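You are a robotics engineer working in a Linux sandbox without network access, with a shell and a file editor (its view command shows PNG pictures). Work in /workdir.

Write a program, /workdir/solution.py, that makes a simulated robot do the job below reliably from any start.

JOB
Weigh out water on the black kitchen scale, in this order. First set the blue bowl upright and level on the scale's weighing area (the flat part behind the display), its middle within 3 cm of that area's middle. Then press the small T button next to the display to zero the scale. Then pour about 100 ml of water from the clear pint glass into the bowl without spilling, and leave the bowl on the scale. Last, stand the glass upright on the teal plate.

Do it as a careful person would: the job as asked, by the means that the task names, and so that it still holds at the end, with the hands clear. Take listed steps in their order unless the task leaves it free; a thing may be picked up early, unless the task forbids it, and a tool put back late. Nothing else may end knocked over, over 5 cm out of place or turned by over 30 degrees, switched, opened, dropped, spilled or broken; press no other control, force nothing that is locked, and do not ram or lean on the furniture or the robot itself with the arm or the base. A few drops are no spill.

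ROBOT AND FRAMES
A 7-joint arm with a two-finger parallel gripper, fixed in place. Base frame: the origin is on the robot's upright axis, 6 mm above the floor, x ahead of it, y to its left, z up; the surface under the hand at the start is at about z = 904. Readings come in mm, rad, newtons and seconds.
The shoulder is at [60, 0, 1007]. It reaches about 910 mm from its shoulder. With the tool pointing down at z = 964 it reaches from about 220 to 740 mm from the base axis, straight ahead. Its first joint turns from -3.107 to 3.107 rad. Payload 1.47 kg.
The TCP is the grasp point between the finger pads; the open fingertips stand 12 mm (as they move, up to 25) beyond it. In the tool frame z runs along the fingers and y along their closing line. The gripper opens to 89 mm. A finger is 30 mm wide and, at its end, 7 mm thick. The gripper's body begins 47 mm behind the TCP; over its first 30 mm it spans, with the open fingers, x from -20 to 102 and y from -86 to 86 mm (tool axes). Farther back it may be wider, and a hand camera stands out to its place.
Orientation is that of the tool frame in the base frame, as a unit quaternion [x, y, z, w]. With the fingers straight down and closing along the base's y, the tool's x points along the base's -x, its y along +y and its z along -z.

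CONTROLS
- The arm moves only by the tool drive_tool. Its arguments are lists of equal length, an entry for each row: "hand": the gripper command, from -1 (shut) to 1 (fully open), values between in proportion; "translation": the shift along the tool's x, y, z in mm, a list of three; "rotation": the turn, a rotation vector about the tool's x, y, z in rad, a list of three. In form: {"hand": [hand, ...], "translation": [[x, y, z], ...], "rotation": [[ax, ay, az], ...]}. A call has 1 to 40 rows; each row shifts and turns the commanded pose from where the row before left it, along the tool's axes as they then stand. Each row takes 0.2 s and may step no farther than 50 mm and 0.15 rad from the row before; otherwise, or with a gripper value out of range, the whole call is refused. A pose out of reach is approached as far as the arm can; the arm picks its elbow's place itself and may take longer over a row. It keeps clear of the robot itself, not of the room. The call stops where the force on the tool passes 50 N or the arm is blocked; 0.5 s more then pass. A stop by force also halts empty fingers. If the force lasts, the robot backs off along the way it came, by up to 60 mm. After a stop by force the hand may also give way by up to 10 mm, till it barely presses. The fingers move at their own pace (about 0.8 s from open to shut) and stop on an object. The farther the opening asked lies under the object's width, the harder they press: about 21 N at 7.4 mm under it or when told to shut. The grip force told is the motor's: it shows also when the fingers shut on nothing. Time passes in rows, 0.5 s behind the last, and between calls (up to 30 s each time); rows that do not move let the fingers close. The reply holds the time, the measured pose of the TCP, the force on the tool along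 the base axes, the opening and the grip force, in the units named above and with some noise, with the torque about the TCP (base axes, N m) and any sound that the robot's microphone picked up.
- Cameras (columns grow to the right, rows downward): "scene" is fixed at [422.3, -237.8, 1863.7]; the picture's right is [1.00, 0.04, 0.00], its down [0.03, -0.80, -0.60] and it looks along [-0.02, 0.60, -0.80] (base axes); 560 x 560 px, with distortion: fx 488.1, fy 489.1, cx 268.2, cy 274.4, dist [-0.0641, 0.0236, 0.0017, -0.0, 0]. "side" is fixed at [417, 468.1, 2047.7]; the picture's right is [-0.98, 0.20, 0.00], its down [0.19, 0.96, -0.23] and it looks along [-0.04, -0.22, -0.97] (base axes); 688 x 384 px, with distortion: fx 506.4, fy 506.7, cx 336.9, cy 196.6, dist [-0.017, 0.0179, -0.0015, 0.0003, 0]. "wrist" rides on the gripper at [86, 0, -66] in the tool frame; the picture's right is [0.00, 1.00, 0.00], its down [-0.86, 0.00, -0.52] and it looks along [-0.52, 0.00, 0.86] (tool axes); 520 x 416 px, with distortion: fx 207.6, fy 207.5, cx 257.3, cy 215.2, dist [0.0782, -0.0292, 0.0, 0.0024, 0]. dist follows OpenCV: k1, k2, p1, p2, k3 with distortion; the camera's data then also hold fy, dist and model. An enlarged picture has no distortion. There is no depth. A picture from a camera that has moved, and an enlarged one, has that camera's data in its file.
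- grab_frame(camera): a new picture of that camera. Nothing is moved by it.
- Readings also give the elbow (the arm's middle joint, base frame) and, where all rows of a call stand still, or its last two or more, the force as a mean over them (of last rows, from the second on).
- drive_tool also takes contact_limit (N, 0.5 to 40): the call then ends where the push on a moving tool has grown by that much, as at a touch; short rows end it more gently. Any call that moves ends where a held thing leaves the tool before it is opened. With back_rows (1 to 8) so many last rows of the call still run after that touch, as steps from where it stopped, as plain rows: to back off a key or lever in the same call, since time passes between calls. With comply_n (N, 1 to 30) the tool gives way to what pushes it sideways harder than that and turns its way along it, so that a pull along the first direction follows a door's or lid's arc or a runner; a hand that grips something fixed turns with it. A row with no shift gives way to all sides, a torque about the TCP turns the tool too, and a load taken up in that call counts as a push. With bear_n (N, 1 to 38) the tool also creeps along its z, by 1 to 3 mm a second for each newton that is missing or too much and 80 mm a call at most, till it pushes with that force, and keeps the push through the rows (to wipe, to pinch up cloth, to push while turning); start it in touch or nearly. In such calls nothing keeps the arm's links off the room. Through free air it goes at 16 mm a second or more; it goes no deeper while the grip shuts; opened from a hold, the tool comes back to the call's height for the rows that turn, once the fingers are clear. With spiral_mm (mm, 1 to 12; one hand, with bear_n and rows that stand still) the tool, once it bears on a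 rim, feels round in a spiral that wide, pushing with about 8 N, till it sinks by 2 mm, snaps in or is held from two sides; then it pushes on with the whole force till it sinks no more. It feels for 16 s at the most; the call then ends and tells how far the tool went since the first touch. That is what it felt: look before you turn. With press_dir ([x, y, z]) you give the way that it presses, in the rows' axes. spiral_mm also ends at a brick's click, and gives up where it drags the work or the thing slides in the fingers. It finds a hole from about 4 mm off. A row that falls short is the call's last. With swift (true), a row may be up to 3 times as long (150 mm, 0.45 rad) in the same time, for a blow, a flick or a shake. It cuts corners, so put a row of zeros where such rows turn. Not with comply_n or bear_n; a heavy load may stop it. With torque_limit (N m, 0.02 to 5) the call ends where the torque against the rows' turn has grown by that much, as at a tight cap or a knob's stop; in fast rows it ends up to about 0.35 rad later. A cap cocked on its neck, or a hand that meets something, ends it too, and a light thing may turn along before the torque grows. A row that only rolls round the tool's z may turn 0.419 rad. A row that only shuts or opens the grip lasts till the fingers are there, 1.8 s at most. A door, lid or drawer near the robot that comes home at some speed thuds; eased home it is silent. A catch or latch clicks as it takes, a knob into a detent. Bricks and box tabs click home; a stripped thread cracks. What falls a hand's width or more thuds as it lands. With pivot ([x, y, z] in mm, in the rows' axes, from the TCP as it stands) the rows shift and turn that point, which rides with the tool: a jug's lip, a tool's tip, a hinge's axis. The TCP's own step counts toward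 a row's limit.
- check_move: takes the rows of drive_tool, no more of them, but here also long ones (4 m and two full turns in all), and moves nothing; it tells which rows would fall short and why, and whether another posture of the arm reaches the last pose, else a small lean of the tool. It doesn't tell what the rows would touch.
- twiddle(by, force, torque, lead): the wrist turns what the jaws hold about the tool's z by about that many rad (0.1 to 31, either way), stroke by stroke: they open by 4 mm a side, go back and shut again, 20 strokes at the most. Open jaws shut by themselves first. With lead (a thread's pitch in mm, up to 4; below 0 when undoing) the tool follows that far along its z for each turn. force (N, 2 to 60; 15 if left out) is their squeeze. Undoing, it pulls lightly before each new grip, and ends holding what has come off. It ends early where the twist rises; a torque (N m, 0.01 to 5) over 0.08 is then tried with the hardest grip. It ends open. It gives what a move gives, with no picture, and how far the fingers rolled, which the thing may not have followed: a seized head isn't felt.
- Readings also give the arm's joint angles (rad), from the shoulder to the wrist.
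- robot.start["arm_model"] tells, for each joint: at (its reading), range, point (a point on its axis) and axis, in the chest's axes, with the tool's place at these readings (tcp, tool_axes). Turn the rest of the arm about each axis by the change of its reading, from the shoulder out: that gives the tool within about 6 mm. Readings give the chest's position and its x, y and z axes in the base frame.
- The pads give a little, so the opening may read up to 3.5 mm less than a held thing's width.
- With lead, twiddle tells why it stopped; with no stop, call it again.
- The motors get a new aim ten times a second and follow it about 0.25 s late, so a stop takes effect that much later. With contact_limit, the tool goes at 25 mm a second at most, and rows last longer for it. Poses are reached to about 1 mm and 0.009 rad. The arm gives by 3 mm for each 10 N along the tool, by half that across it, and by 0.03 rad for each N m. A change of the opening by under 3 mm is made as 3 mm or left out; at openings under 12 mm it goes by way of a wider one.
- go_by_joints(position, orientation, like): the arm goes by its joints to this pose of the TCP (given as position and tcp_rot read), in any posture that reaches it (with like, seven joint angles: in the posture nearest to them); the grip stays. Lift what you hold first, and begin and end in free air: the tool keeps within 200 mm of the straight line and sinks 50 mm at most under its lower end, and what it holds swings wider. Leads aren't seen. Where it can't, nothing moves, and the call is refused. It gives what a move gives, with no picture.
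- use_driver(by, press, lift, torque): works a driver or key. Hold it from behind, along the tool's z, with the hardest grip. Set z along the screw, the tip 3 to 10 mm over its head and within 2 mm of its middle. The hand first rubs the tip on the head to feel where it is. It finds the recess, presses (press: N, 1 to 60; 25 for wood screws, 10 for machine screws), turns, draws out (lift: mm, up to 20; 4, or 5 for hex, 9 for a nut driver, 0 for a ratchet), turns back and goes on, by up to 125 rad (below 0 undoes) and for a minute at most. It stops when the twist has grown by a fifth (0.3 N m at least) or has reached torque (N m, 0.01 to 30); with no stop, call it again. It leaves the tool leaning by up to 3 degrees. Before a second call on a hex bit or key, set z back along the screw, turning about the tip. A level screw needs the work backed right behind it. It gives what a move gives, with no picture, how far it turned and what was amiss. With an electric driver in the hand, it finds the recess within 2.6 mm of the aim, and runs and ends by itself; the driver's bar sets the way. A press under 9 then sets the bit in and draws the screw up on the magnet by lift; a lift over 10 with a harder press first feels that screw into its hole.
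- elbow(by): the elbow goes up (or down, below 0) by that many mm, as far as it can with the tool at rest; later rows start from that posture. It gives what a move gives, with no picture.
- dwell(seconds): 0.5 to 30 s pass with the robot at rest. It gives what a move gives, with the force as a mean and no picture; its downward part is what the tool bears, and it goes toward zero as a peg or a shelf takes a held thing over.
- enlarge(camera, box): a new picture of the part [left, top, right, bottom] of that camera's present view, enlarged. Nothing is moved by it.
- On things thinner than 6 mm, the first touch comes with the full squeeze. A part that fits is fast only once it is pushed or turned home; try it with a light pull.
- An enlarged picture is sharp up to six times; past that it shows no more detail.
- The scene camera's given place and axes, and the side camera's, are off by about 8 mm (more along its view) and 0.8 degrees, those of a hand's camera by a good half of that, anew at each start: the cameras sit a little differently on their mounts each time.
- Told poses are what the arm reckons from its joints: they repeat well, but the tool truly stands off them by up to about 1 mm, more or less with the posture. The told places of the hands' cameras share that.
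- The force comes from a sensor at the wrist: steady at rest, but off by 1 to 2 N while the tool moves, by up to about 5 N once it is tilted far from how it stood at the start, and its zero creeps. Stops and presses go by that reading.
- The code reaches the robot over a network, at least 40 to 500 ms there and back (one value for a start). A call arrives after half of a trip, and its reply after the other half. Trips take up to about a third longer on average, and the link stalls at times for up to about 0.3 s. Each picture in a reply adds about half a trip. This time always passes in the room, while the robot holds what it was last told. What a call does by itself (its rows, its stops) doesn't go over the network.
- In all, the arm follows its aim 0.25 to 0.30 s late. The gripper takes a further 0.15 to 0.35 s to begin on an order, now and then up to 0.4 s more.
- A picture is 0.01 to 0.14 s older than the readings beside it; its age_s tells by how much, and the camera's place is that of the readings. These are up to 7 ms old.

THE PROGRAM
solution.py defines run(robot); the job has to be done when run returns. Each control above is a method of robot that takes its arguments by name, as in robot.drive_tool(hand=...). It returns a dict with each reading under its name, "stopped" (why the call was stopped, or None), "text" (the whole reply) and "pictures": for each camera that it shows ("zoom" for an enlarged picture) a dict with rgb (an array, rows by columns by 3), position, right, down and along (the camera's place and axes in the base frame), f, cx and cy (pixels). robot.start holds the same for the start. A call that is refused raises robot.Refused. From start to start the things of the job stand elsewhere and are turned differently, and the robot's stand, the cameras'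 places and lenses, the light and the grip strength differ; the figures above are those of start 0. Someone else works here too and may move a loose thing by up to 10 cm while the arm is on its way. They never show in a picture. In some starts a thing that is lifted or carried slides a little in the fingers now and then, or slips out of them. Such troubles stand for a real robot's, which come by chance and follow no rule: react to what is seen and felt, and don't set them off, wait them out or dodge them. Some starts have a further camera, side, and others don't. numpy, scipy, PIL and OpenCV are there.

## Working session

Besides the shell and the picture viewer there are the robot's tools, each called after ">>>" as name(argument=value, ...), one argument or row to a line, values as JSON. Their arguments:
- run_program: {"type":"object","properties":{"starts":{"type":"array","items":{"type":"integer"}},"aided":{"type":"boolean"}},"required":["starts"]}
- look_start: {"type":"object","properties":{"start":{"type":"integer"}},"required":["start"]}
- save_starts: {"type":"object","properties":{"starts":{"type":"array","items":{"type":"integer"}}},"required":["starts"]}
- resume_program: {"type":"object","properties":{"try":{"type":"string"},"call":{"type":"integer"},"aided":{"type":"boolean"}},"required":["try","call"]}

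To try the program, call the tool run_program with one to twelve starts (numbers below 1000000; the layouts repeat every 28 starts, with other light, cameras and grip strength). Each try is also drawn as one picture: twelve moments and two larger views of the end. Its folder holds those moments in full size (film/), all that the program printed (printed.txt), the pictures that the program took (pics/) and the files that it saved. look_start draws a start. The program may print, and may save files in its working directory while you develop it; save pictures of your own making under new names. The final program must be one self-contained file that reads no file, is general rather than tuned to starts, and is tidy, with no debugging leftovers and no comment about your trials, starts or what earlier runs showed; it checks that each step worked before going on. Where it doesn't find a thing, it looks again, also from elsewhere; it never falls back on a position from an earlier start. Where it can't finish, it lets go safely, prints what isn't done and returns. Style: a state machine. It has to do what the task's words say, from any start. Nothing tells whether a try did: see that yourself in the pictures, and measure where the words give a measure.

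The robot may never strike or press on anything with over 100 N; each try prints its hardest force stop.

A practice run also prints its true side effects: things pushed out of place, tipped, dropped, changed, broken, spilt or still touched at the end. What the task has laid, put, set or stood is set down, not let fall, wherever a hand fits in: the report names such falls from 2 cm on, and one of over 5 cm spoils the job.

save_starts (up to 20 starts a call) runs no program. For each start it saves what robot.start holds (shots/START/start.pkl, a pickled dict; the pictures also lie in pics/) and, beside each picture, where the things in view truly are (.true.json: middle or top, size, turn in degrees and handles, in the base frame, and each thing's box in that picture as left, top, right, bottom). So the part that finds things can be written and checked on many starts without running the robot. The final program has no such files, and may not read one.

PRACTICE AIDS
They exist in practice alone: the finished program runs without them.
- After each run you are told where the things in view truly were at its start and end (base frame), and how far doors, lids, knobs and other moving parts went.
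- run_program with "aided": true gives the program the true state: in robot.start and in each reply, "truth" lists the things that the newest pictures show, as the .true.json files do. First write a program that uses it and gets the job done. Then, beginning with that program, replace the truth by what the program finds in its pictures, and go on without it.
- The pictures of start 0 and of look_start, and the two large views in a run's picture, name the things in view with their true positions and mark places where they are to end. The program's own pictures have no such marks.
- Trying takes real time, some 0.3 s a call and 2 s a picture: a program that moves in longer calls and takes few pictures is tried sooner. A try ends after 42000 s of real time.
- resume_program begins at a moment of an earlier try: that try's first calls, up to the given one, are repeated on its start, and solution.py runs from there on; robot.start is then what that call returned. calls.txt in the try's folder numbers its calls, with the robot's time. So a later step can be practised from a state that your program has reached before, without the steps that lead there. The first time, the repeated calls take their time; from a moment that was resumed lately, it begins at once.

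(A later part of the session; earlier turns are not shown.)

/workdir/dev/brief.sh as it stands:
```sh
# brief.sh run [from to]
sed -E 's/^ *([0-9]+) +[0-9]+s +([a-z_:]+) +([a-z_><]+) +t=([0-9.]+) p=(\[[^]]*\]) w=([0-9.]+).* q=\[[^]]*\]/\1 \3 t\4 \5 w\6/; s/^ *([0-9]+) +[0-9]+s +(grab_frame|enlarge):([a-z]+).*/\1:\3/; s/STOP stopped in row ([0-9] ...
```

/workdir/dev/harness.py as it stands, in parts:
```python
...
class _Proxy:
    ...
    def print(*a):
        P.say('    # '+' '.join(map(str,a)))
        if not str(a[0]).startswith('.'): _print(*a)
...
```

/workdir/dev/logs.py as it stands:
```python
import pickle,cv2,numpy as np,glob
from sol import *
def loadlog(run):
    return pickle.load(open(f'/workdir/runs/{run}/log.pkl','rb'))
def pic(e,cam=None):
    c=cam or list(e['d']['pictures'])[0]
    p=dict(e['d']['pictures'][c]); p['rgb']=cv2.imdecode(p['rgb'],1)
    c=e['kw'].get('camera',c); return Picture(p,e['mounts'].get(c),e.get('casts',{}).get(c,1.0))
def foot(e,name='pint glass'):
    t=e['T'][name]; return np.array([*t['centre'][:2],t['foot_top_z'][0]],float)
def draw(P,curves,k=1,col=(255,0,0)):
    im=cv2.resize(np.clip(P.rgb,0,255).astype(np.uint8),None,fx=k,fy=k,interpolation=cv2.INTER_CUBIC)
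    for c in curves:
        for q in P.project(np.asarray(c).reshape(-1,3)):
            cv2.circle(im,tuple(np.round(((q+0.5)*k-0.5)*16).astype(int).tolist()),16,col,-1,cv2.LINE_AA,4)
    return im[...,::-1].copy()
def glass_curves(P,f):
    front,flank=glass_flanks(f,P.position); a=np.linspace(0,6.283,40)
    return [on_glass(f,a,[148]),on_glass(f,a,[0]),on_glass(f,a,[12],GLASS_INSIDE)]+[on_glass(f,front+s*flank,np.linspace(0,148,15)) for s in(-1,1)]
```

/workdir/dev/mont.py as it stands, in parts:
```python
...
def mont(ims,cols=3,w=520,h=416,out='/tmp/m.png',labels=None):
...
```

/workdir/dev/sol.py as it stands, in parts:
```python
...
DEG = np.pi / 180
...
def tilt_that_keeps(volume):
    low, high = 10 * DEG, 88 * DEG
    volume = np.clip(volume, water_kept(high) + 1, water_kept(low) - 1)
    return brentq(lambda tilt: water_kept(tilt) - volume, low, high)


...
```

>>> run_program(
  starts=[29,14,30,34,37,41,42,43,44,45,46,47],
  aided=true,
)

```text
start 29: the program ran to its end; ended at 180 s after 122 calls; force stops 0; side effects: none; picture: runs/016_start29/film.png
truly, at the start (base frame, mm): prep bowl middle [91.0, 657.0, 941.0], turned -148.0 degrees; kitchen scale pan top [290.0, 561.0, 923.0], turned -49.0 degrees; kitchen scale tare button middle [248.0, 451.0, 924.0], slid to -0.0 (shut 0.0, open 2.0); pint glass middle [480.0, 196.0, 979.0], turned -109.0 degrees; side plate middle [504.0, 640.0, 915.0], turned 35.0 degrees; kitchen scale middle [277.0, 549.0, 914.0], turned -49.0 degrees
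truly, at the end (base frame, mm): prep bowl middle [288.0, 564.0, 959.0], turned -166.0 degrees; kitchen scale pan top [290.0, 561.0, 923.0], turned -49.0 degrees; kitchen scale tare button middle [248.0, 451.0, 924.0], slid to -0.0 (shut 0.0, open 2.0); pint glass middle [504.0, 646.0, 985.0], turned -87.0 degrees; side plate middle [504.0, 640.0, 915.0], turned 35.0 degrees; kitchen scale middle [277.0, 549.0, 914.0], turned -49.0 degrees
truly, parts that move: kitchen scale tare button slides from 0 (shut) to 2 (open) mm: -0 at the start, -0 to 1.3 on the way, -0 at the end; soap dispenser pump slides from 0 (shut) to 13 (open) mm: -0 at the start, -0 to -0 on the way, -0 at the end
variant NO_SIDE=1
water 213.6
The scale shows 100 g.
The scale shows 100 g.
[ WARN:0@946.624] global loadsave.cpp:1063 imwrite_ Unsupported depth image for selected encoder is fallbacked to CV_8U.
real 946 s

start 14: the program ran to its end; ended at 291 s after 167 calls; force stops 0; side effects: none; picture: runs/016_start14/film.png
truly, at the start (base frame, mm): prep bowl middle [322.0, 417.0, 943.0], turned -38.0 degrees; kitchen scale pan top [518.0, 345.0, 925.0], turned -43.0 degrees; kitchen scale tare button middle [488.0, 231.0, 926.0], slid to -0.0 (shut 0.0, open 2.0); pint glass middle [651.0, 91.0, 981.0], turned 1.0 degrees; side plate middle [683.0, 560.0, 917.0], turned 105.0 degrees; kitchen scale middle [506.0, 331.0, 916.0], turned -43.0 degrees
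truly, at the end (base frame, mm): prep bowl middle [513.0, 350.0, 961.0], turned -54.0 degrees; kitchen scale pan top [518.0, 345.0, 925.0], turned -43.0 degrees; kitchen scale tare button middle [488.0, 231.0, 926.0], slid to -0.0 (shut 0.0, open 2.0); pint glass middle [682.0, 558.0, 987.0], turned -16.0 degrees; side plate middle [683.0, 560.0, 917.0], turned 105.0 degrees; kitchen scale middle [506.0, 332.0, 916.0], turned -43.0 degrees
truly, parts that move: kitchen scale tare button slides from 0 (shut) to 2 (open) mm: -0 at the start, -0 to 1.2 on the way, -0 at the end
variant NOT_FOUND=1
Trouble: the bowl has been moved.
water 214.7
The scale shows 102 g.
The scale shows 102 g.
[ WARN:0@1132.366] global loadsave.cpp:1063 imwrite_ Unsupported depth image for selected encoder is fallbacked to CV_8U.
real 1132 s

start 30: the program ran to its end; ended at 169 s after 123 calls; force stops 0; side effects: none; picture: runs/016_start30/film.png
truly, at the start (base frame, mm): prep bowl middle [761.0, -399.0, 949.0], turned -5.0 degrees; kitchen scale pan top [546.0, -449.0, 931.0], turned 175.0 degrees; kitchen scale tare button middle [499.0, -341.0, 932.0], slid to -0.0 (shut 0.0, open 2.0); pint glass middle [368.0, -479.0, 987.0], turned -67.0 degrees; side plate middle [478.0, -752.0, 923.0], turned -109.0 degrees
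truly, at the end (base frame, mm): prep bowl middle [543.0, -453.0, 967.0], turned -23.0 degrees; kitchen scale pan top [546.0, -449.0, 931.0], turned 175.0 degrees; kitchen scale tare button middle [499.0, -341.0, 932.0], slid to -0.0 (shut 0.0, open 2.0); pint glass middle [478.0, -751.0, 993.0], turned -85.0 degrees; side plate middle [478.0, -752.0, 923.0], turned -109.0 degrees; kitchen scale middle [547.0, -431.0, 922.0], turned 175.0 degrees
truly, parts that move: kitchen scale tare button slides from 0 (shut) to 2 (open) mm: -0 at the start, -0 to 0.8 on the way, -0 at the end
variant NOT_FOUND=1
water 214.7
The scale shows 97 g.
The scale shows 97 g.
[ WARN:0@916.798] global loadsave.cpp:1063 imwrite_ Unsupported depth image for selected encoder is fallbacked to CV_8U.
real 917 s

start 34: the program ran to its end; ended at 176 s after 137 calls; force stops 0; side effects: none; picture: runs/016_start34/film.png
truly, at the start (base frame, mm): prep bowl middle [544.0, 359.0, 945.0], turned -66.0 degrees; kitchen scale pan top [658.0, 120.0, 928.0], turned -92.0 degrees; kitchen scale tare button middle [552.0, 69.0, 929.0], slid to -0.0 (shut 0.0, open 2.0); pint glass middle [510.0, -33.0, 984.0], turned 25.0 degrees; side plate middle [890.0, -152.0, 919.0], turned 52.0 degrees
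truly, at the end (base frame, mm): prep bowl middle [659.0, 124.0, 963.0], turned -88.0 degrees; kitchen scale pan top [658.0, 120.0, 928.0], turned -92.0 degrees; kitchen scale tare button middle [552.0, 69.0, 929.0], slid to -0.0 (shut 0.0, open 2.0); pint glass middle [887.0, -152.0, 990.0], turned 1.0 degrees; side plate middle [890.0, -152.0, 919.0], turned 52.0 degrees; kitchen scale middle [640.0, 121.0, 919.0], turned -92.0 degrees
truly, parts that move: kitchen scale tare button slides from 0 (shut) to 2 (open) mm: -0 at the start, -0 to 1.1 on the way, -0 at the end; soap dispenser pump slides from 0 (shut) to 13 (open) mm: -0 at the start, -0 to -0 on the way, -0 at the end
variant NOT_FOUND=1
water 215.5
The scale shows 91 g.
The scale shows 108 g.
The scale shows 108 g.
[ WARN:0@1105.716] global loadsave.cpp:1063 imwrite_ Unsupported depth image for selected encoder is fallbacked to CV_8U.
real 1105 s

start 37: the program ran to its end; ended at 187 s after 125 calls; force stops 0; side effects: none; picture: runs/016_start37/film.png
truly, at the start (base frame, mm): prep bowl middle [246.0, 585.0, 938.0], turned -88.0 degrees; kitchen scale pan top [427.0, 447.0, 920.0], turned -48.0 degrees; kitchen scale tare button middle [386.0, 337.0, 921.0], slid to -0.0 (shut 0.0, open 2.0); pint glass middle [741.0, 135.0, 976.0], turned -143.0 degrees; side plate middle [693.0, 379.0, 912.0], turned 101.0 degrees; kitchen scale middle [413.0, 435.0, 911.0], turned -48.0 degrees
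truly, at the end (base frame, mm): prep bowl middle [428.0, 446.0, 956.0], turned -111.0 degrees; kitchen scale pan top [427.0, 447.0, 920.0], turned -48.0 degrees; kitchen scale tare button middle [386.0, 337.0, 921.0], slid to -0.0 (shut 0.0, open 2.0); pint glass middle [692.0, 378.0, 982.0], turned -134.0 degrees; side plate middle [693.0, 379.0, 912.0], turned 101.0 degrees; kitchen scale middle [413.0, 435.0, 911.0], turned -48.0 degrees
truly, parts that move: kitchen scale tare button slides from 0 (shut) to 2 (open) mm: -0 at the start, -0 to 0.9 on the way, -0 at the end
variant NOT_FOUND=1
water 214.7
The scale shows 103 g.
The scale shows 103 g.
[ WARN:0@1001.315] global loadsave.cpp:1063 imwrite_ Unsupported depth image for selected encoder is fallbacked to CV_8U.
real 1001 s

start 41: the program ran to its end; ended at 235 s after 137 calls; force stops 0; side effects: none; picture: runs/016_start41/film.png
truly, at the start (base frame, mm): prep bowl middle [482.0, 401.0, 945.0], turned -120.0 degrees; kitchen scale pan top [532.0, 178.0, 927.0], turned -89.0 degrees; kitchen scale tare button middle [429.0, 121.0, 928.0], slid to -0.0 (shut 0.0, open 2.0); pint glass middle [696.0, -181.0, 983.0], turned -1.0 degrees; side plate middle [873.0, 36.0, 919.0], turned -86.0 degrees; kitchen scale middle [514.0, 178.0, 918.0], turned -89.0 degrees
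truly, at the end (base frame, mm): prep bowl middle [532.0, 180.0, 963.0], turned -142.0 degrees; kitchen scale pan top [532.0, 178.0, 927.0], turned -89.0 degrees; kitchen scale tare button middle [429.0, 121.0, 928.0], slid to -0.0 (shut 0.0, open 2.0); pint glass middle [870.0, 35.0, 989.0], turned 6.0 degrees; side plate middle [873.0, 36.0, 919.0], turned -86.0 degrees; kitchen scale middle [514.0, 178.0, 918.0], turned -89.0 degrees
truly, parts that move: kitchen scale tare button slides from 0 (shut) to 2 (open) mm: -0 at the start, -0 to 1 on the way, -0 at the end
variant POUR_LAG=1.5*DEG
water 215.1
The scale shows 69 g.
The scale shows 96 g.
The scale shows 96 g.
[ WARN:0@1172.847] global loadsave.cpp:1063 imwrite_ Unsupported depth image for selected encoder is fallbacked to CV_8U.
real 1173 s

start 42: the program ran to its end; ended at 312 s after 215 calls; force stops 0; side effects: none; picture: runs/016_start42/film.png
truly, at the start (base frame, mm): prep bowl middle [513.0, 317.0, 945.0], turned -83.0 degrees; kitchen scale pan top [601.0, 127.0, 927.0], turned -88.0 degrees; kitchen scale tare button middle [499.0, 68.0, 928.0], slid to -0.0 (shut 0.0, open 2.0); pint glass middle [515.0, -146.0, 983.0], turned -44.0 degrees; side plate middle [870.0, 162.0, 919.0], turned 60.0 degrees
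truly, at the end (base frame, mm): prep bowl middle [602.0, 121.0, 963.0], turned -112.0 degrees; kitchen scale pan top [601.0, 127.0, 927.0], turned -88.0 degrees; kitchen scale tare button middle [499.0, 68.0, 928.0], slid to -0.0 (shut 0.0, open 2.0); pint glass middle [850.0, 156.0, 989.0], turned -4.0 degrees; side plate middle [870.0, 162.0, 919.0], turned 60.0 degrees; kitchen scale middle [583.0, 127.0, 918.0], turned -88.0 degrees
truly, parts that move: kitchen scale tare button slides from 0 (shut) to 2 (open) mm: -0 at the start, -0 to 0.8 on the way, -0 at the end
variant POUR_LAG=2.6*DEG
water 214.7
The scale shows 77 g.
The scale shows 82 g.
The scale shows 86 g.
Trouble: the glass has slid too far in the fingers.
The scale shows 86 g.
The scale shows 115 g.
The scale shows 115 g.
[ WARN:0@1467.470] global loadsave.cpp:1063 imwrite_ Unsupported depth image for selected encoder is fallbacked to CV_8U.
real 1467 s

start 43: the program ran to its end; ended at 240 s after 152 calls; force stops 0; side effects: none; picture: runs/016_start43/film.png
truly, at the start (base frame, mm): prep bowl middle [646.0, -340.0, 954.0], turned -126.0 degrees; kitchen scale pan top [425.0, -416.0, 936.0], turned -174.0 degrees; kitchen scale tare button middle [360.0, -318.0, 937.0], slid to -0.0 (shut 0.0, open 2.0); pint glass middle [155.0, -394.0, 992.0], turned 25.0 degrees; side plate middle [167.0, -772.0, 928.0], turned -131.0 degrees; kitchen scale middle [423.0, -398.0, 927.0], turned -174.0 degrees
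truly, at the end (base frame, mm): prep bowl middle [429.0, -410.0, 972.0], turned -124.0 degrees; kitchen scale pan top [425.0, -416.0, 936.0], turned -174.0 degrees; kitchen scale tare button middle [360.0, -318.0, 937.0], slid to -0.0 (shut 0.0, open 2.0); pint glass middle [168.0, -771.0, 998.0], turned 9.0 degrees; side plate middle [167.0, -772.0, 928.0], turned -131.0 degrees; kitchen scale middle [423.0, -398.0, 927.0], turned -174.0 degrees
truly, parts that move: kitchen scale tare button slides from 0 (shut) to 2 (open) mm: -0 at the start, -0 to 1.3 on the way, -0 at the end
variant POUR_LAG=-2*DEG
water 215.1
The scale shows 36 g.
The scale shows 88 g.
The scale shows 101 g.
The scale shows 101 g.
[ WARN:0@1235.124] global loadsave.cpp:1063 imwrite_ Unsupported depth image for selected encoder is fallbacked to CV_8U.
real 1235 s

start 44: the program ran to its end; ended at 179 s after 140 calls; force stops 0; side effects: none; picture: runs/016_start44/film.png
truly, at the start (base frame, mm): prep bowl middle [131.0, 636.0, 948.0], turned -68.0 degrees; kitchen scale pan top [344.0, 517.0, 930.0], turned -46.0 degrees; kitchen scale tare button middle [308.0, 405.0, 931.0], slid to -0.0 (shut 0.0, open 2.0); pint glass middle [536.0, 167.0, 986.0], turned 55.0 degrees; side plate middle [693.0, 504.0, 922.0], turned 121.0 degrees
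truly, at the end (base frame, mm): prep bowl middle [348.0, 516.0, 966.0], turned -95.0 degrees; kitchen scale pan top [344.0, 517.0, 930.0], turned -46.0 degrees; kitchen scale tare button middle [308.0, 405.0, 931.0], slid to -0.0 (shut 0.0, open 2.0); pint glass middle [692.0, 502.0, 992.0], turned 64.0 degrees; side plate middle [693.0, 504.0, 922.0], turned 121.0 degrees; kitchen scale middle [331.0, 504.0, 921.0], turned -46.0 degrees
truly, parts that move: kitchen scale tare button slides from 0 (shut) to 2 (open) mm: -0 at the start, -0 to 1.3 on the way, -0 at the end; soap dispenser pump slides from 0 (shut) to 13 (open) mm: -0 at the start, -0 to -0 on the way, -0 at the end
variant NOT_FOUND=1
Trouble: the bowl has been moved.
water 214.7
The scale shows 98 g.
The scale shows 98 g.
[ WARN:0@1002.052] global loadsave.cpp:1063 imwrite_ Unsupported depth image for selected encoder is fallbacked to CV_8U.
real 1002 s

start 45: the program ran to its end; ended at 185 s after 145 calls; force stops 0; side effects: none; picture: runs/016_start45/film.png
truly, at the start (base frame, mm): prep bowl middle [178.0, 494.0, 946.0], turned 30.0 degrees; kitchen scale pan top [373.0, 376.0, 928.0], turned -51.0 degrees; kitchen scale tare button middle [326.0, 268.0, 929.0], slid to -0.0 (shut 0.0, open 2.0); pint glass middle [470.0, 225.0, 984.0], turned 126.0 degrees; side plate middle [661.0, 276.0, 920.0], turned -124.0 degrees; kitchen scale middle [359.0, 365.0, 919.0], turned -51.0 degrees; mug middle [140.0, 732.0, 954.0], turned 169.0 degrees
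truly, at the end (base frame, mm): prep bowl middle [371.0, 377.0, 964.0], turned -4.0 degrees; kitchen scale pan top [373.0, 376.0, 928.0], turned -51.0 degrees; kitchen scale tare button middle [326.0, 268.0, 929.0], slid to -0.0 (shut 0.0, open 2.0); pint glass middle [660.0, 274.0, 990.0], turned 111.0 degrees; side plate middle [661.0, 276.0, 920.0], turned -124.0 degrees; kitchen scale middle [359.0, 365.0, 919.0], turned -51.0 degrees
truly, parts that move: kitchen scale tare button slides from 0 (shut) to 2 (open) mm: -0 at the start, -0 to 1.1 on the way, -0 at the end
variant NOT_FOUND=1
Trouble: the bowl has been moved.
water 214.4
The scale shows 99 g.
The scale shows 99 g.
[ WARN:0@1007.167] global loadsave.cpp:1063 imwrite_ Unsupported depth image for selected encoder is fallbacked to CV_8U.
real 1007 s

start 46: the program ran to its end; ended at 166 s after 123 calls; force stops 0; side effects: none; picture: runs/016_start46/film.png
truly, at the start (base frame, mm): prep bowl middle [578.0, -188.0, 952.0], turned -75.0 degrees; kitchen scale pan top [454.0, -386.0, 935.0], turned -134.0 degrees; kitchen scale tare button middle [340.0, -354.0, 936.0], slid to -0.0 (shut 0.0, open 2.0); pint glass middle [233.0, -638.0, 991.0], turned -69.0 degrees; side plate middle [613.0, -574.0, 927.0], turned -71.0 degrees
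truly, at the end (base frame, mm): prep bowl middle [457.0, -387.0, 970.0], turned -84.0 degrees; kitchen scale pan top [454.0, -386.0, 935.0], turned -134.0 degrees; kitchen scale tare button middle [341.0, -354.0, 936.0], slid to -0.0 (shut 0.0, open 2.0); pint glass middle [611.0, -575.0, 997.0], turned -27.0 degrees; side plate middle [613.0, -574.0, 927.0], turned -71.0 degrees; kitchen scale middle [441.0, -373.0, 926.0], turned -134.0 degrees
truly, parts that move: kitchen scale tare button slides from 0 (shut) to 2 (open) mm: -0 at the start, -0 to 0.9 on the way, -0 at the end; soap dispenser pump slides from 0 (shut) to 13 (open) mm: -0 at the start, -0 to -0 on the way, -0 at the end
variant NOT_FOUND=1
water 215.5
The scale shows 98 g.
The scale shows 98 g.
[ WARN:0@966.394] global loadsave.cpp:1063 imwrite_ Unsupported depth image for selected encoder is fallbacked to CV_8U.
real 966 s

start 47: the program ran to its end; ended at 159 s after 123 calls; force stops 0; side effects: none; picture: runs/016_start47/film.png
truly, at the start (base frame, mm): prep bowl middle [109.0, 555.0, 953.0], turned -44.0 degrees; kitchen scale pan top [337.0, 453.0, 935.0], turned -42.0 degrees; kitchen scale tare button middle [309.0, 339.0, 936.0], slid to -0.0 (shut 0.0, open 2.0); pint glass middle [343.0, 147.0, 991.0], turned 83.0 degrees; side plate middle [781.0, 296.0, 927.0], turned 72.0 degrees; kitchen scale middle [325.0, 439.0, 926.0], turned -42.0 degrees
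truly, at the end (base frame, mm): prep bowl middle [335.0, 454.0, 971.0], turned -69.0 degrees; kitchen scale pan top [337.0, 453.0, 935.0], turned -42.0 degrees; kitchen scale tare button middle [309.0, 339.0, 936.0], slid to -0.0 (shut 0.0, open 2.0); pint glass middle [781.0, 295.0, 997.0], turned 59.0 degrees; side plate middle [781.0, 296.0, 927.0], turned 72.0 degrees; kitchen scale middle [325.0, 439.0, 926.0], turned -42.0 degrees
truly, parts that move: kitchen scale tare button slides from 0 (shut) to 2 (open) mm: -0 at the start, -0 to 0.9 on the way, -0 at the end
variant NOT_FOUND=1
water 214.0
The scale shows 98 g.
The scale shows 98 g.
[ WARN:0@930.914] global loadsave.cpp:1063 imwrite_ Unsupported depth image for selected encoder is fallbacked to CV_8U.
real 931 s
```

```bash
cd /workdir; sh dev/brief.sh 016_start42 70 175 | cut -c1-260; cat dev/mont.py; cat dev/drops.py
```

```text
 70:wrist  # .spot glass True [2. 1. 0.6]
71 pick_glass t102.5 [420, -203, 1039] w88.8 72:wrist  # .spot glass True [1.5 0.5 0.6]
73 pick_glass t104.8 [420, -203, 980] w88.8 74:wrist 75:wrist  # water 214.7 76:wrist  # .spot glass True [2.5 0. 0.6]
77 pick_glass>close_in t108.6 [446, -192, 980] w88.8 78:wrist  # .spot glass True [2.5 0.5 0.6]
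79 pick_glass>close_in t111.5 [467, -177, 980] w88.8 80:wrist  # .spot glass True [1.5 0.5 0.6]
81 pick_glass>close_in t115.7 [516, -146, 980] w88.8
82 pick_glass>take_up t118.0 [516, -146, 980] w72.4
83 pick_glass>take_up t121.4 [516, -145, 1103] w72.4 [glass [515, -146, 1106] tilt 0] 84:wrist  # .grip True 2.5
85 pour>carry t125.7 [546, 138, 1104] w72.4 [glass [546, 137, 1107] tilt 0] 86:wrist  # .spot bowl False False 87:scene  # .spot bowl True [-0.6 -1.2 0.6] 88:wrist  # .grip True 2.8
89 pour t130.0 [509, 149, 1073] w71.6 [glass [510, 147, 1075] tilt 39]
90 pour t135.6 [510, 149, 1073] w71.6
91 pour t138.4 [546, 138, 1105] w71.6 [glass [546, 136, 1108] tilt 0] 92:wrist  # .grip True 2.8
93 weigh>carry t142.5 [555, -123, 1105] w71.6 [glass [554, -123, 1108] tilt 0] 94:wrist 95:wrist 96:wrist 97:wrist  # .reading 77  # The scale shows 77 g. 98:wrist  # .grip True 2.7
99 pour>carry t148.0 [546, 138, 1105] w71.2 [glass [546, 137, 1108] tilt 3] 100:wrist  # .spot bowl False False 101:scene  # .spot bowl True [-0.5 -1.2 0.6] 102:wrist  # .grip True 3.7
103 pour t152.1 [507, 150, 1074] w71.2 [glass [510, 147, 1076] tilt 43]
104 pour t156.8 [507, 150, 1073] w71.2
105 pour t159.7 [546, 138, 1106] w71.2 [glass [546, 135, 1110] tilt 6] 106:wrist  # .grip True 2.7
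107 weigh>carry t163.8 [556, -122, 1105] w71.2 [glass [555, -124, 1109] tilt 6] 108:wrist 109:wrist 110:scene 111:scene  # .reading 82  # The scale shows 82 g. 112:wrist  # .grip True 3.2
113 pour>carry t169.3 [544, 138, 1107] w71.2 [glass [544, 136, 1111] tilt 6] 114:wrist  # .spot bowl False False 115:scene  # .spot bowl True [-0.5 -1.2 0.6] 116:wrist  # .grip True 13.4 117:wrist  # .grip True 9.1
118 pour>carry t172.7 [547, 137, 1111] w71.2 [glass [547, 135, 1115] tilt 6] 119:wrist  # .spot bowl False False 120:scene  # .spot bowl True [-0.4 -1. 0.6] 121:wrist  # .grip True 15.3 122:wrist  # .grip True 15.5
123 pour>carry t176.1 [546, 138, 1118] w71.2 [glass [546, 135, 1122] tilt 6] 124:wrist  # .spot bowl False False 125:scene  # .spot bowl True [-0.5 -1.1 0.6] 126:wrist  # .grip True 14.3
127 pour t180.1 [515, 148, 1074] w71.2 [glass [518, 145, 1076] tilt 43]
128 pour t185.1 [517, 146, 1075] w71.2 [glass [519, 143, 1077] tilt 38]
129 pour t187.9 [546, 138, 1118] w71.2 [glass [546, 136, 1122] tilt 6] 130:wrist  # .grip True 12.8
131 weigh>carry t192.0 [555, -123, 1115] w71.2 [glass [554, -125, 1119] tilt 6] 132:wrist 133:wrist 134:scene 135:scene  # .reading 86  # The scale shows 86 g. 136:wrist  # .grip False 12.8  # Trouble: the glass has slid too far in the fingers. 137:wrist  # .g
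138 recover>put_back>carry t196.0 [555, -123, 1115] w71.2
139 recover>put_back>carry t197.7 [516, -146, 1116] w71.2 [glass [515, -148, 1120] tilt 6] 140:wrist  # .grip False 12.8
141 recover>put_back>carry t200.3 [516, -146, 1032] w71.2 [glass [515, -148, 1036] tilt 6] 142:wrist  # .grip False 12.8
143 recover>put_back>set_down t206.4 [516, -146, 982] w71.2 TOUCH [glass [515, -148, 986] tilt 6]
144 recover>put_back>set_down>let_go t208.4 [516, -145, 982] w88.8 [glass [521, -150, 983] tilt 0]
145 recover>put_back>set_down>let_go>back_off t211.0 [432, -199, 982] w88.8
146 recover>rise t213.1 [432, -200, 1160] w88.8
147 check_bowl>locate>look_closely>face>travel_over t216.4 [373, -54, 1160] w88.8 148:wrist  # .spot glass True [-2. 1. 0.6]
149 check_bowl>locate>look_closely>face>travel_over t220.0 [495, 93, 1159] w88.8 150:wrist  # .spot scale True [ 0.1 -0.3 0.6] 151:wrist 152:wrist 153:wrist 154:wrist  # .reading 86 155:wrist  # .spot bowl True [-1.2 -0.7 0.6]  # The scale shows 86 g.
156 pick_glass>locate>look_closely>face>travel_over t224.8 [734, 96, 1171] w88.8 157:wrist  # .spot plate True [-1.2 -0.3 0.6]
158 pick_glass>locate>look_closely>face>travel_over t227.9 [376, -56, 1160] w88.8 159:wrist  # .spot glass True [-1.5 0.5 0.6]
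160 pick_glass>travel_over t232.5 [426, -207, 1159] w88.8
161 pick_glass t233.8 [426, -207, 1159] w88.8 162:wrist  # .spot glass True [1. 0.5 0.6]
163 pick_glass t236.3 [427, -208, 1094] w88.8 164:wrist  # .spot glass True [1. 0.5 0.6]
165 pick_glass t238.8 [426, -208, 1040] w88.8 166:wrist  # .spot glass True [1. 0. 0.6]
167 pick_glass t241.1 [426, -208, 980] w88.8 168:wrist  # .spot glass True [ 2. -0.5 0.6]
169 pick_glass>close_in t244.8 [451, -196, 980] w88.8 170:wrist  # .spot glass True [2. 0.5 0.6]
171 pick_glass>close_in t247.7 [472, -182, 980] w88.8 172:wrist  # .spot glass True [2.5 0. 0.6]
173 pick_glass>close_in t252.1 [524, -150, 980] w88.8
174 pick_glass>take_up t254.6 [523, -150, 980] w72.4
175 pick_glass>take_up t258.0 [524, -150, 1103] w72.4 [glass [522, -151, 1106] tilt 0]
import sys,cv2,numpy as np
def mont(ims,cols=3,w=520,h=416,out='/tmp/m.png',labels=None):
    T=[]
    for i,im in enumerate(ims):
        s=min(w/im.shape[1],h/im.shape[0]); r=cv2.resize(im,None,fx=s,fy=s,interpolation=cv2.INTER_AREA if s<1 else cv2.INTER_CUBIC)
        if r.ndim==2: r=np.dstack([r]*3)
        t=np.zeros((h,w,3),np.uint8); t[:r.shape[0],:r.shape[1]]=r[:h,:w]
        if labels: cv2.putText(t,str(labels[i]),(3,14),0,0.45,(0,255,255),1)
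        T.append(t)
    while len(T)%cols: T.append(np.zeros((h,w,3),np.uint8))
    cv2.imwrite(out,np.vstack([np.hstack(T[i:i+cols]) for i in range(0,len(T),cols)]))
if __name__=='__main__':
    cols,w,h=map(int,sys.argv[1:4]); F=sys.argv[4:]
    mont([cv2.imread(f) for f in F],cols,w,h,labels=[f.split('/')[-1] for f in F])
import sys,os; from logs import *; from mont import mont
ims=[];lab=[]
for run in sorted(os.listdir('/workdir/runs')):
    if not run.startswith(sys.argv[1]): continue
    L=loadlog(run); E=[(i,e) for i,e in enumerate(L) if e['name']=='enlarge' and 'weigh' in e['where']]
    i,e=E[-1]; im=pic(e).rgb[...,::-1].astype(float); ims.append((255*(im/255)**0.6).astype(np.uint8)); lab.append(f"{run} "+open(f'/workdir/runs/{run}/printed.txt').readline().strip())
mont(ims,4,470,470,labels=lab)
```

```bash
cd /workdir; for s in 34 30 37 41 43; do echo == $s; sh dev/brief.sh 016_start$s | grep -E "^[0-9]+ (pour|weigh|pick_glass>take|place_glass)" | sed -E 's/[0-9]+:(wrist|scene|side) *//g; s/# \.spot [^#]*//g' | cut -c1-200; done; cd dev; python3 - <<'EOF'
from logs import *; from mont import mont
L=loadlog('016_start42'); I=(84,102,106,116,121,136)
mont([np.clip(pic(L[i]).rgb,0,255).astype(np.uint8)[...,::-1] for i in I],3,620,496,labels=I)
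for v in (115,125,138,150): print(v,tilt_that_keeps(v)/DEG)
EOF
```

```text
== 34
82 pick_glass>take_up t106.2 [511, -32, 980] w74.5
83 pick_glass>take_up t109.4 [511, -32, 1104] w74.5 [glass [511, -33, 1107] tilt 0] # .grip True 2.5
85 pour>carry t112.5 [602, 143, 1106] w74.5 [glass [602, 142, 1110] tilt 0] # .grip True 1.5
89 pour t116.2 [565, 155, 1073] w74.5 [glass [567, 152, 1076] tilt 38]
90 pour t122.2 [568, 154, 1073] w74.5 [glass [570, 151, 1076] tilt 34]
91 pour t124.9 [601, 144, 1106] w74.5 [glass [601, 142, 1110] tilt 1] # .grip True 1.8
93 weigh>carry t128.7 [532, -128, 1105] w74.5 [glass [531, -129, 1109] tilt 1] # .reading 91  # The scale shows 91 g. # .grip True 2.0
99 pour>carry t133.2 [602, 143, 1105] w74.5 [glass [602, 141, 1109] tilt 0] # .grip True 1.5
103 pour t136.5 [562, 156, 1074] w74.5 [glass [564, 153, 1077] tilt 46]
104 pour t140.9 [562, 157, 1074] w74.5
105 pour t143.7 [602, 143, 1106] w74.5 [glass [602, 141, 1109] tilt 1] # .grip True 1.5
107 weigh>carry t147.6 [531, -128, 1104] w74.5 [glass [530, -130, 1108] tilt 1] # .reading 108  # The scale shows 108 g. # .grip True 1.5
113 place_glass>carry t153.4 [859, -147, 1106] w74.5 [glass [858, -149, 1110] tilt 1] # .grip True 1.8
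115 place_glass>carry t155.2 [888, -150, 1062] w74.5 [glass [887, -152, 1066] tilt 1] # .grip True 1.1
118 place_glass>carry t157.1 [888, -150, 1022] w74.5 [glass [887, -152, 1026] tilt 1] # .grip True 2.2
121 place_glass>set_down t162.1 [888, -150, 986] w73.7 TOUCH [glass [887, -152, 990] tilt 1]
122 place_glass>set_down>let_go t163.7 [888, -150, 986] w88.8
123 place_glass>set_down>let_go>back_off t166.9 [801, -199, 986] w88.8 
== 30
82 pick_glass>take_up t114.2 [366, -479, 984] w74.4
83 pick_glass>take_up t117.5 [366, -479, 1107] w74.4 [glass [368, -479, 1110] tilt 0] # .grip True 4.3
85 pour>carry t120.8 [526, -398, 1111] w74.4 [glass [527, -397, 1114] tilt 0] # .grip True 3.9
89 pour t124.6 [516, -363, 1078] w74.4 [glass [518, -365, 1081] tilt 39]
90 pour t130.7 [516, -365, 1076] w74.4 [glass [518, -366, 1079] tilt 35]
91 pour t133.3 [526, -398, 1111] w74.4 [glass [528, -397, 1114] tilt 0] # .grip True 3.9
93 weigh>carry t137.1 [318, -442, 1111] w74.4 [glass [320, -443, 1114] tilt 0] # .reading 97  # The scale shows 97 g. # .grip True 4.6
99 place_glass>carry t142.6 [463, -726, 1112] w74.4 [glass [465, -726, 1116] tilt 0] # .grip True 3.6
101 place_glass>carry t144.6 [477, -752, 1067] w74.4 [glass [479, -751, 1070] tilt 0] # .grip True 1.4
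104 place_glass>carry t146.8 [477, -752, 1026] w73.5 [glass [479, -752, 1029] tilt 0] # .grip True 4.1
107 place_glass>set_down t152.1 [477, -752, 990] w73.5 TOUCH [glass [479, -752, 993] tilt 0]
108 place_glass>set_down>let_go t153.8 [476, -751, 990] w88.7
109 place_glass>set_down>let_go>back_off t156.3 [383, -716, 990] w88.7 
== 37
84 pick_glass>take_up t124.5 [742, 136, 973] w74.0
85 pick_glass>take_up t127.8 [743, 135, 1095] w74.0 [glass [742, 135, 1099] tilt 0] # .grip True 0.6
87 pour>carry t134.1 [373, 425, 1098] w74.0 [glass [374, 424, 1102] tilt 0] # .grip True 1.1
91 pour t138.5 [336, 411, 1067] w74.0 [glass [338, 411, 1070] tilt 40]
92 pour t144.7 [339, 412, 1066] w74.0 [glass [341, 412, 1068] tilt 35]
93 pour t147.6 [374, 425, 1097] w74.0 [glass [374, 424, 1100] tilt 0] # .grip True 0.8
95 weigh>carry t151.8 [504, 178, 1097] w74.0 [glass [504, 177, 1101] tilt 0] # .reading 103  # The scale shows 103 g. # .grip True 0.6
101 place_glass>carry t158.3 [667, 364, 1097] w74.0 [glass [666, 363, 1100] tilt 0] # .grip True -0.2
103 place_glass>carry t160.7 [693, 378, 1053] w74.0 [glass [693, 377, 1057] tilt 0] # .grip True 0.8
106 place_glass>carry t163.2 [692, 378, 1013] w74.0 [glass [692, 378, 1017] tilt 0] # .grip True 0.7
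109 place_glass>set_down t168.8 [693, 379, 979] w74.0 TOUCH [glass [692, 378, 982] tilt 0]
110 place_glass>set_down>let_go t170.7 [692, 378, 979] w88.5
111 place_glass>set_down>let_go>back_off t174.0 [659, 284, 979] w88.5 
== 41
82 pick_glass>take_up t138.7 [697, -180, 980] w71.1
83 pick_glass>take_up t142.3 [698, -180, 1104] w71.1 [glass [697, -181, 1107] tilt 0] # .grip True 1.3
85 pour>carry t148.5 [473, 189, 1104] w71.1 [glass [473, 188, 1107] tilt 0] # .grip True 1.8
89 pour t153.8 [435, 195, 1074] w71.1 [glass [436, 194, 1077] tilt 39]
90 pour t159.6 [436, 196, 1073] w71.1 [glass [438, 194, 1076] tilt 38]
91 pour t162.6 [474, 189, 1104] w71.1 [glass [474, 188, 1107] tilt 0] # .grip True 1.4
93 weigh>carry t167.1 [483, -70, 1105] w71.1 [glass [482, -71, 1108] tilt 0] # .reading 69  # The scale shows 69 g. # .grip True 2.1
99 pour>carry t174.3 [474, 189, 1104] w71.1 [glass [474, 188, 1108] tilt 0] # .grip True 1.4
103 pour t179.4 [433, 196, 1074] w71.1 [glass [435, 195, 1076] tilt 45]
104 pour t184.6 [435, 195, 1073] w71.1 [glass [436, 193, 1076] tilt 40]
105 pour t187.5 [474, 189, 1106] w71.1 [glass [473, 188, 1109] tilt 0] # .grip True 0.7
107 weigh>carry t192.0 [484, -70, 1105] w71.1 [glass [483, -71, 1108] tilt 0] # .reading 96  # The scale shows 96 g. # .grip True 1.2
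113 place_glass>carry t200.7 [842, 37, 1105] w71.1 [glass [841, 36, 1109] tilt 0] # .grip True 1.0
115 place_glass>carry t203.4 [871, 36, 1060] w71.1 [glass [870, 35, 1064] tilt 0] # .grip True 1.0
118 place_glass>carry t206.6 [870, 36, 1021] w71.1 [glass [869, 35, 1025] tilt 0] # .grip True 0.5
121 place_glass>set_down t212.7 [871, 36, 986] w71.1 TOUCH [glass [870, 35, 989] tilt 0]
122 place_glass>set_down>let_go t214.8 [871, 36, 986] w88.7
123 place_glass>set_down>let_go>back_off t218.4 [798, -32, 986] w88.7 
== 43
83 pick_glass>take_up t131.5 [154, -395, 989] w74.8
84 pick_glass>take_up t134.9 [154, -394, 1112] w74.8 [glass [154, -393, 1115] tilt 0] # .grip True 0.7
86 pour>carry t139.5 [417, -352, 1113] w74.8 [glass [417, -351, 1116] tilt 0] # .grip True 0.5
90 pour t144.4 [408, -313, 1081] w74.8 [glass [408, -315, 1084] tilt 39]
91 pour t149.7 [410, -316, 1082] w74.8 [glass [410, -318, 1084] tilt 35]
92 pour t152.5 [417, -352, 1112] w74.8 [glass [417, -351, 1115] tilt 0] # .grip True 1.4
94 weigh>carry t156.7 [174, -385, 1112] w74.8 [glass [174, -384, 1115] tilt 0] # .reading 36  # The scale shows 36 g. # .grip True 0.2
100 pour>carry t162.9 [417, -351, 1113] w74.8 [glass [417, -351, 1116] tilt 0] # .grip True 1.2
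104 pour t167.8 [408, -312, 1082] w74.8 [glass [408, -313, 1085] tilt 42]
105 pour t173.1 [408, -313, 1082] w74.8 [glass [409, -315, 1084] tilt 40]
106 pour t175.9 [416, -351, 1112] w74.8 [glass [417, -351, 1115] tilt 0] # .grip True 1.6
108 weigh>carry t180.1 [174, -386, 1111] w74.8 [glass [174, -385, 1115] tilt 0] # .reading 88  # The scale shows 88 g. # .grip True 0.6
114 pour>carry t186.3 [417, -353, 1113] w74.8 [glass [417, -352, 1116] tilt 0] # .grip True 0.3
118 pour t190.9 [408, -310, 1083] w74.8 [glass [408, -312, 1085] tilt 47]
119 pour t195.6 [407, -310, 1082] w74.8 [glass [407, -312, 1085] tilt 45]
120 pour t198.4 [417, -351, 1112] w74.8 [glass [417, -351, 1115] tilt 0] # .grip True 0.8
122 weigh>carry t202.7 [174, -386, 1112] w74.8 [glass [174, -386, 1116] tilt 0] # .reading 101  # The scale shows 101 g. # .grip True 1.3
128 place_glass>carry t210.2 [164, -741, 1112] w74.8 [glass [164, -740, 1116] tilt 0] # .grip True -0.2
130 place_glass>carry t212.7 [168, -771, 1068] w74.8 [glass [168, -771, 1072] tilt 0] # .grip True 0.6
133 place_glass>carry t215.6 [168, -770, 1029] w74.8 [glass [168, -770, 1033] tilt 0] # .grip True 0.8
136 place_glass>set_down t221.4 [168, -771, 994] w74.5 TOUCH [glass [168, -771, 998] tilt 0]
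137 place_glass>set_down>let_go t223.3 [168, -771, 994] w88.8
138 place_glass>set_down>let_go>back_off t226.0 [93, -703, 994] w88.8 
115 70.08883422216267
125 69.17042030204642
138 67.99563179717568
150 66.92451176154857
```

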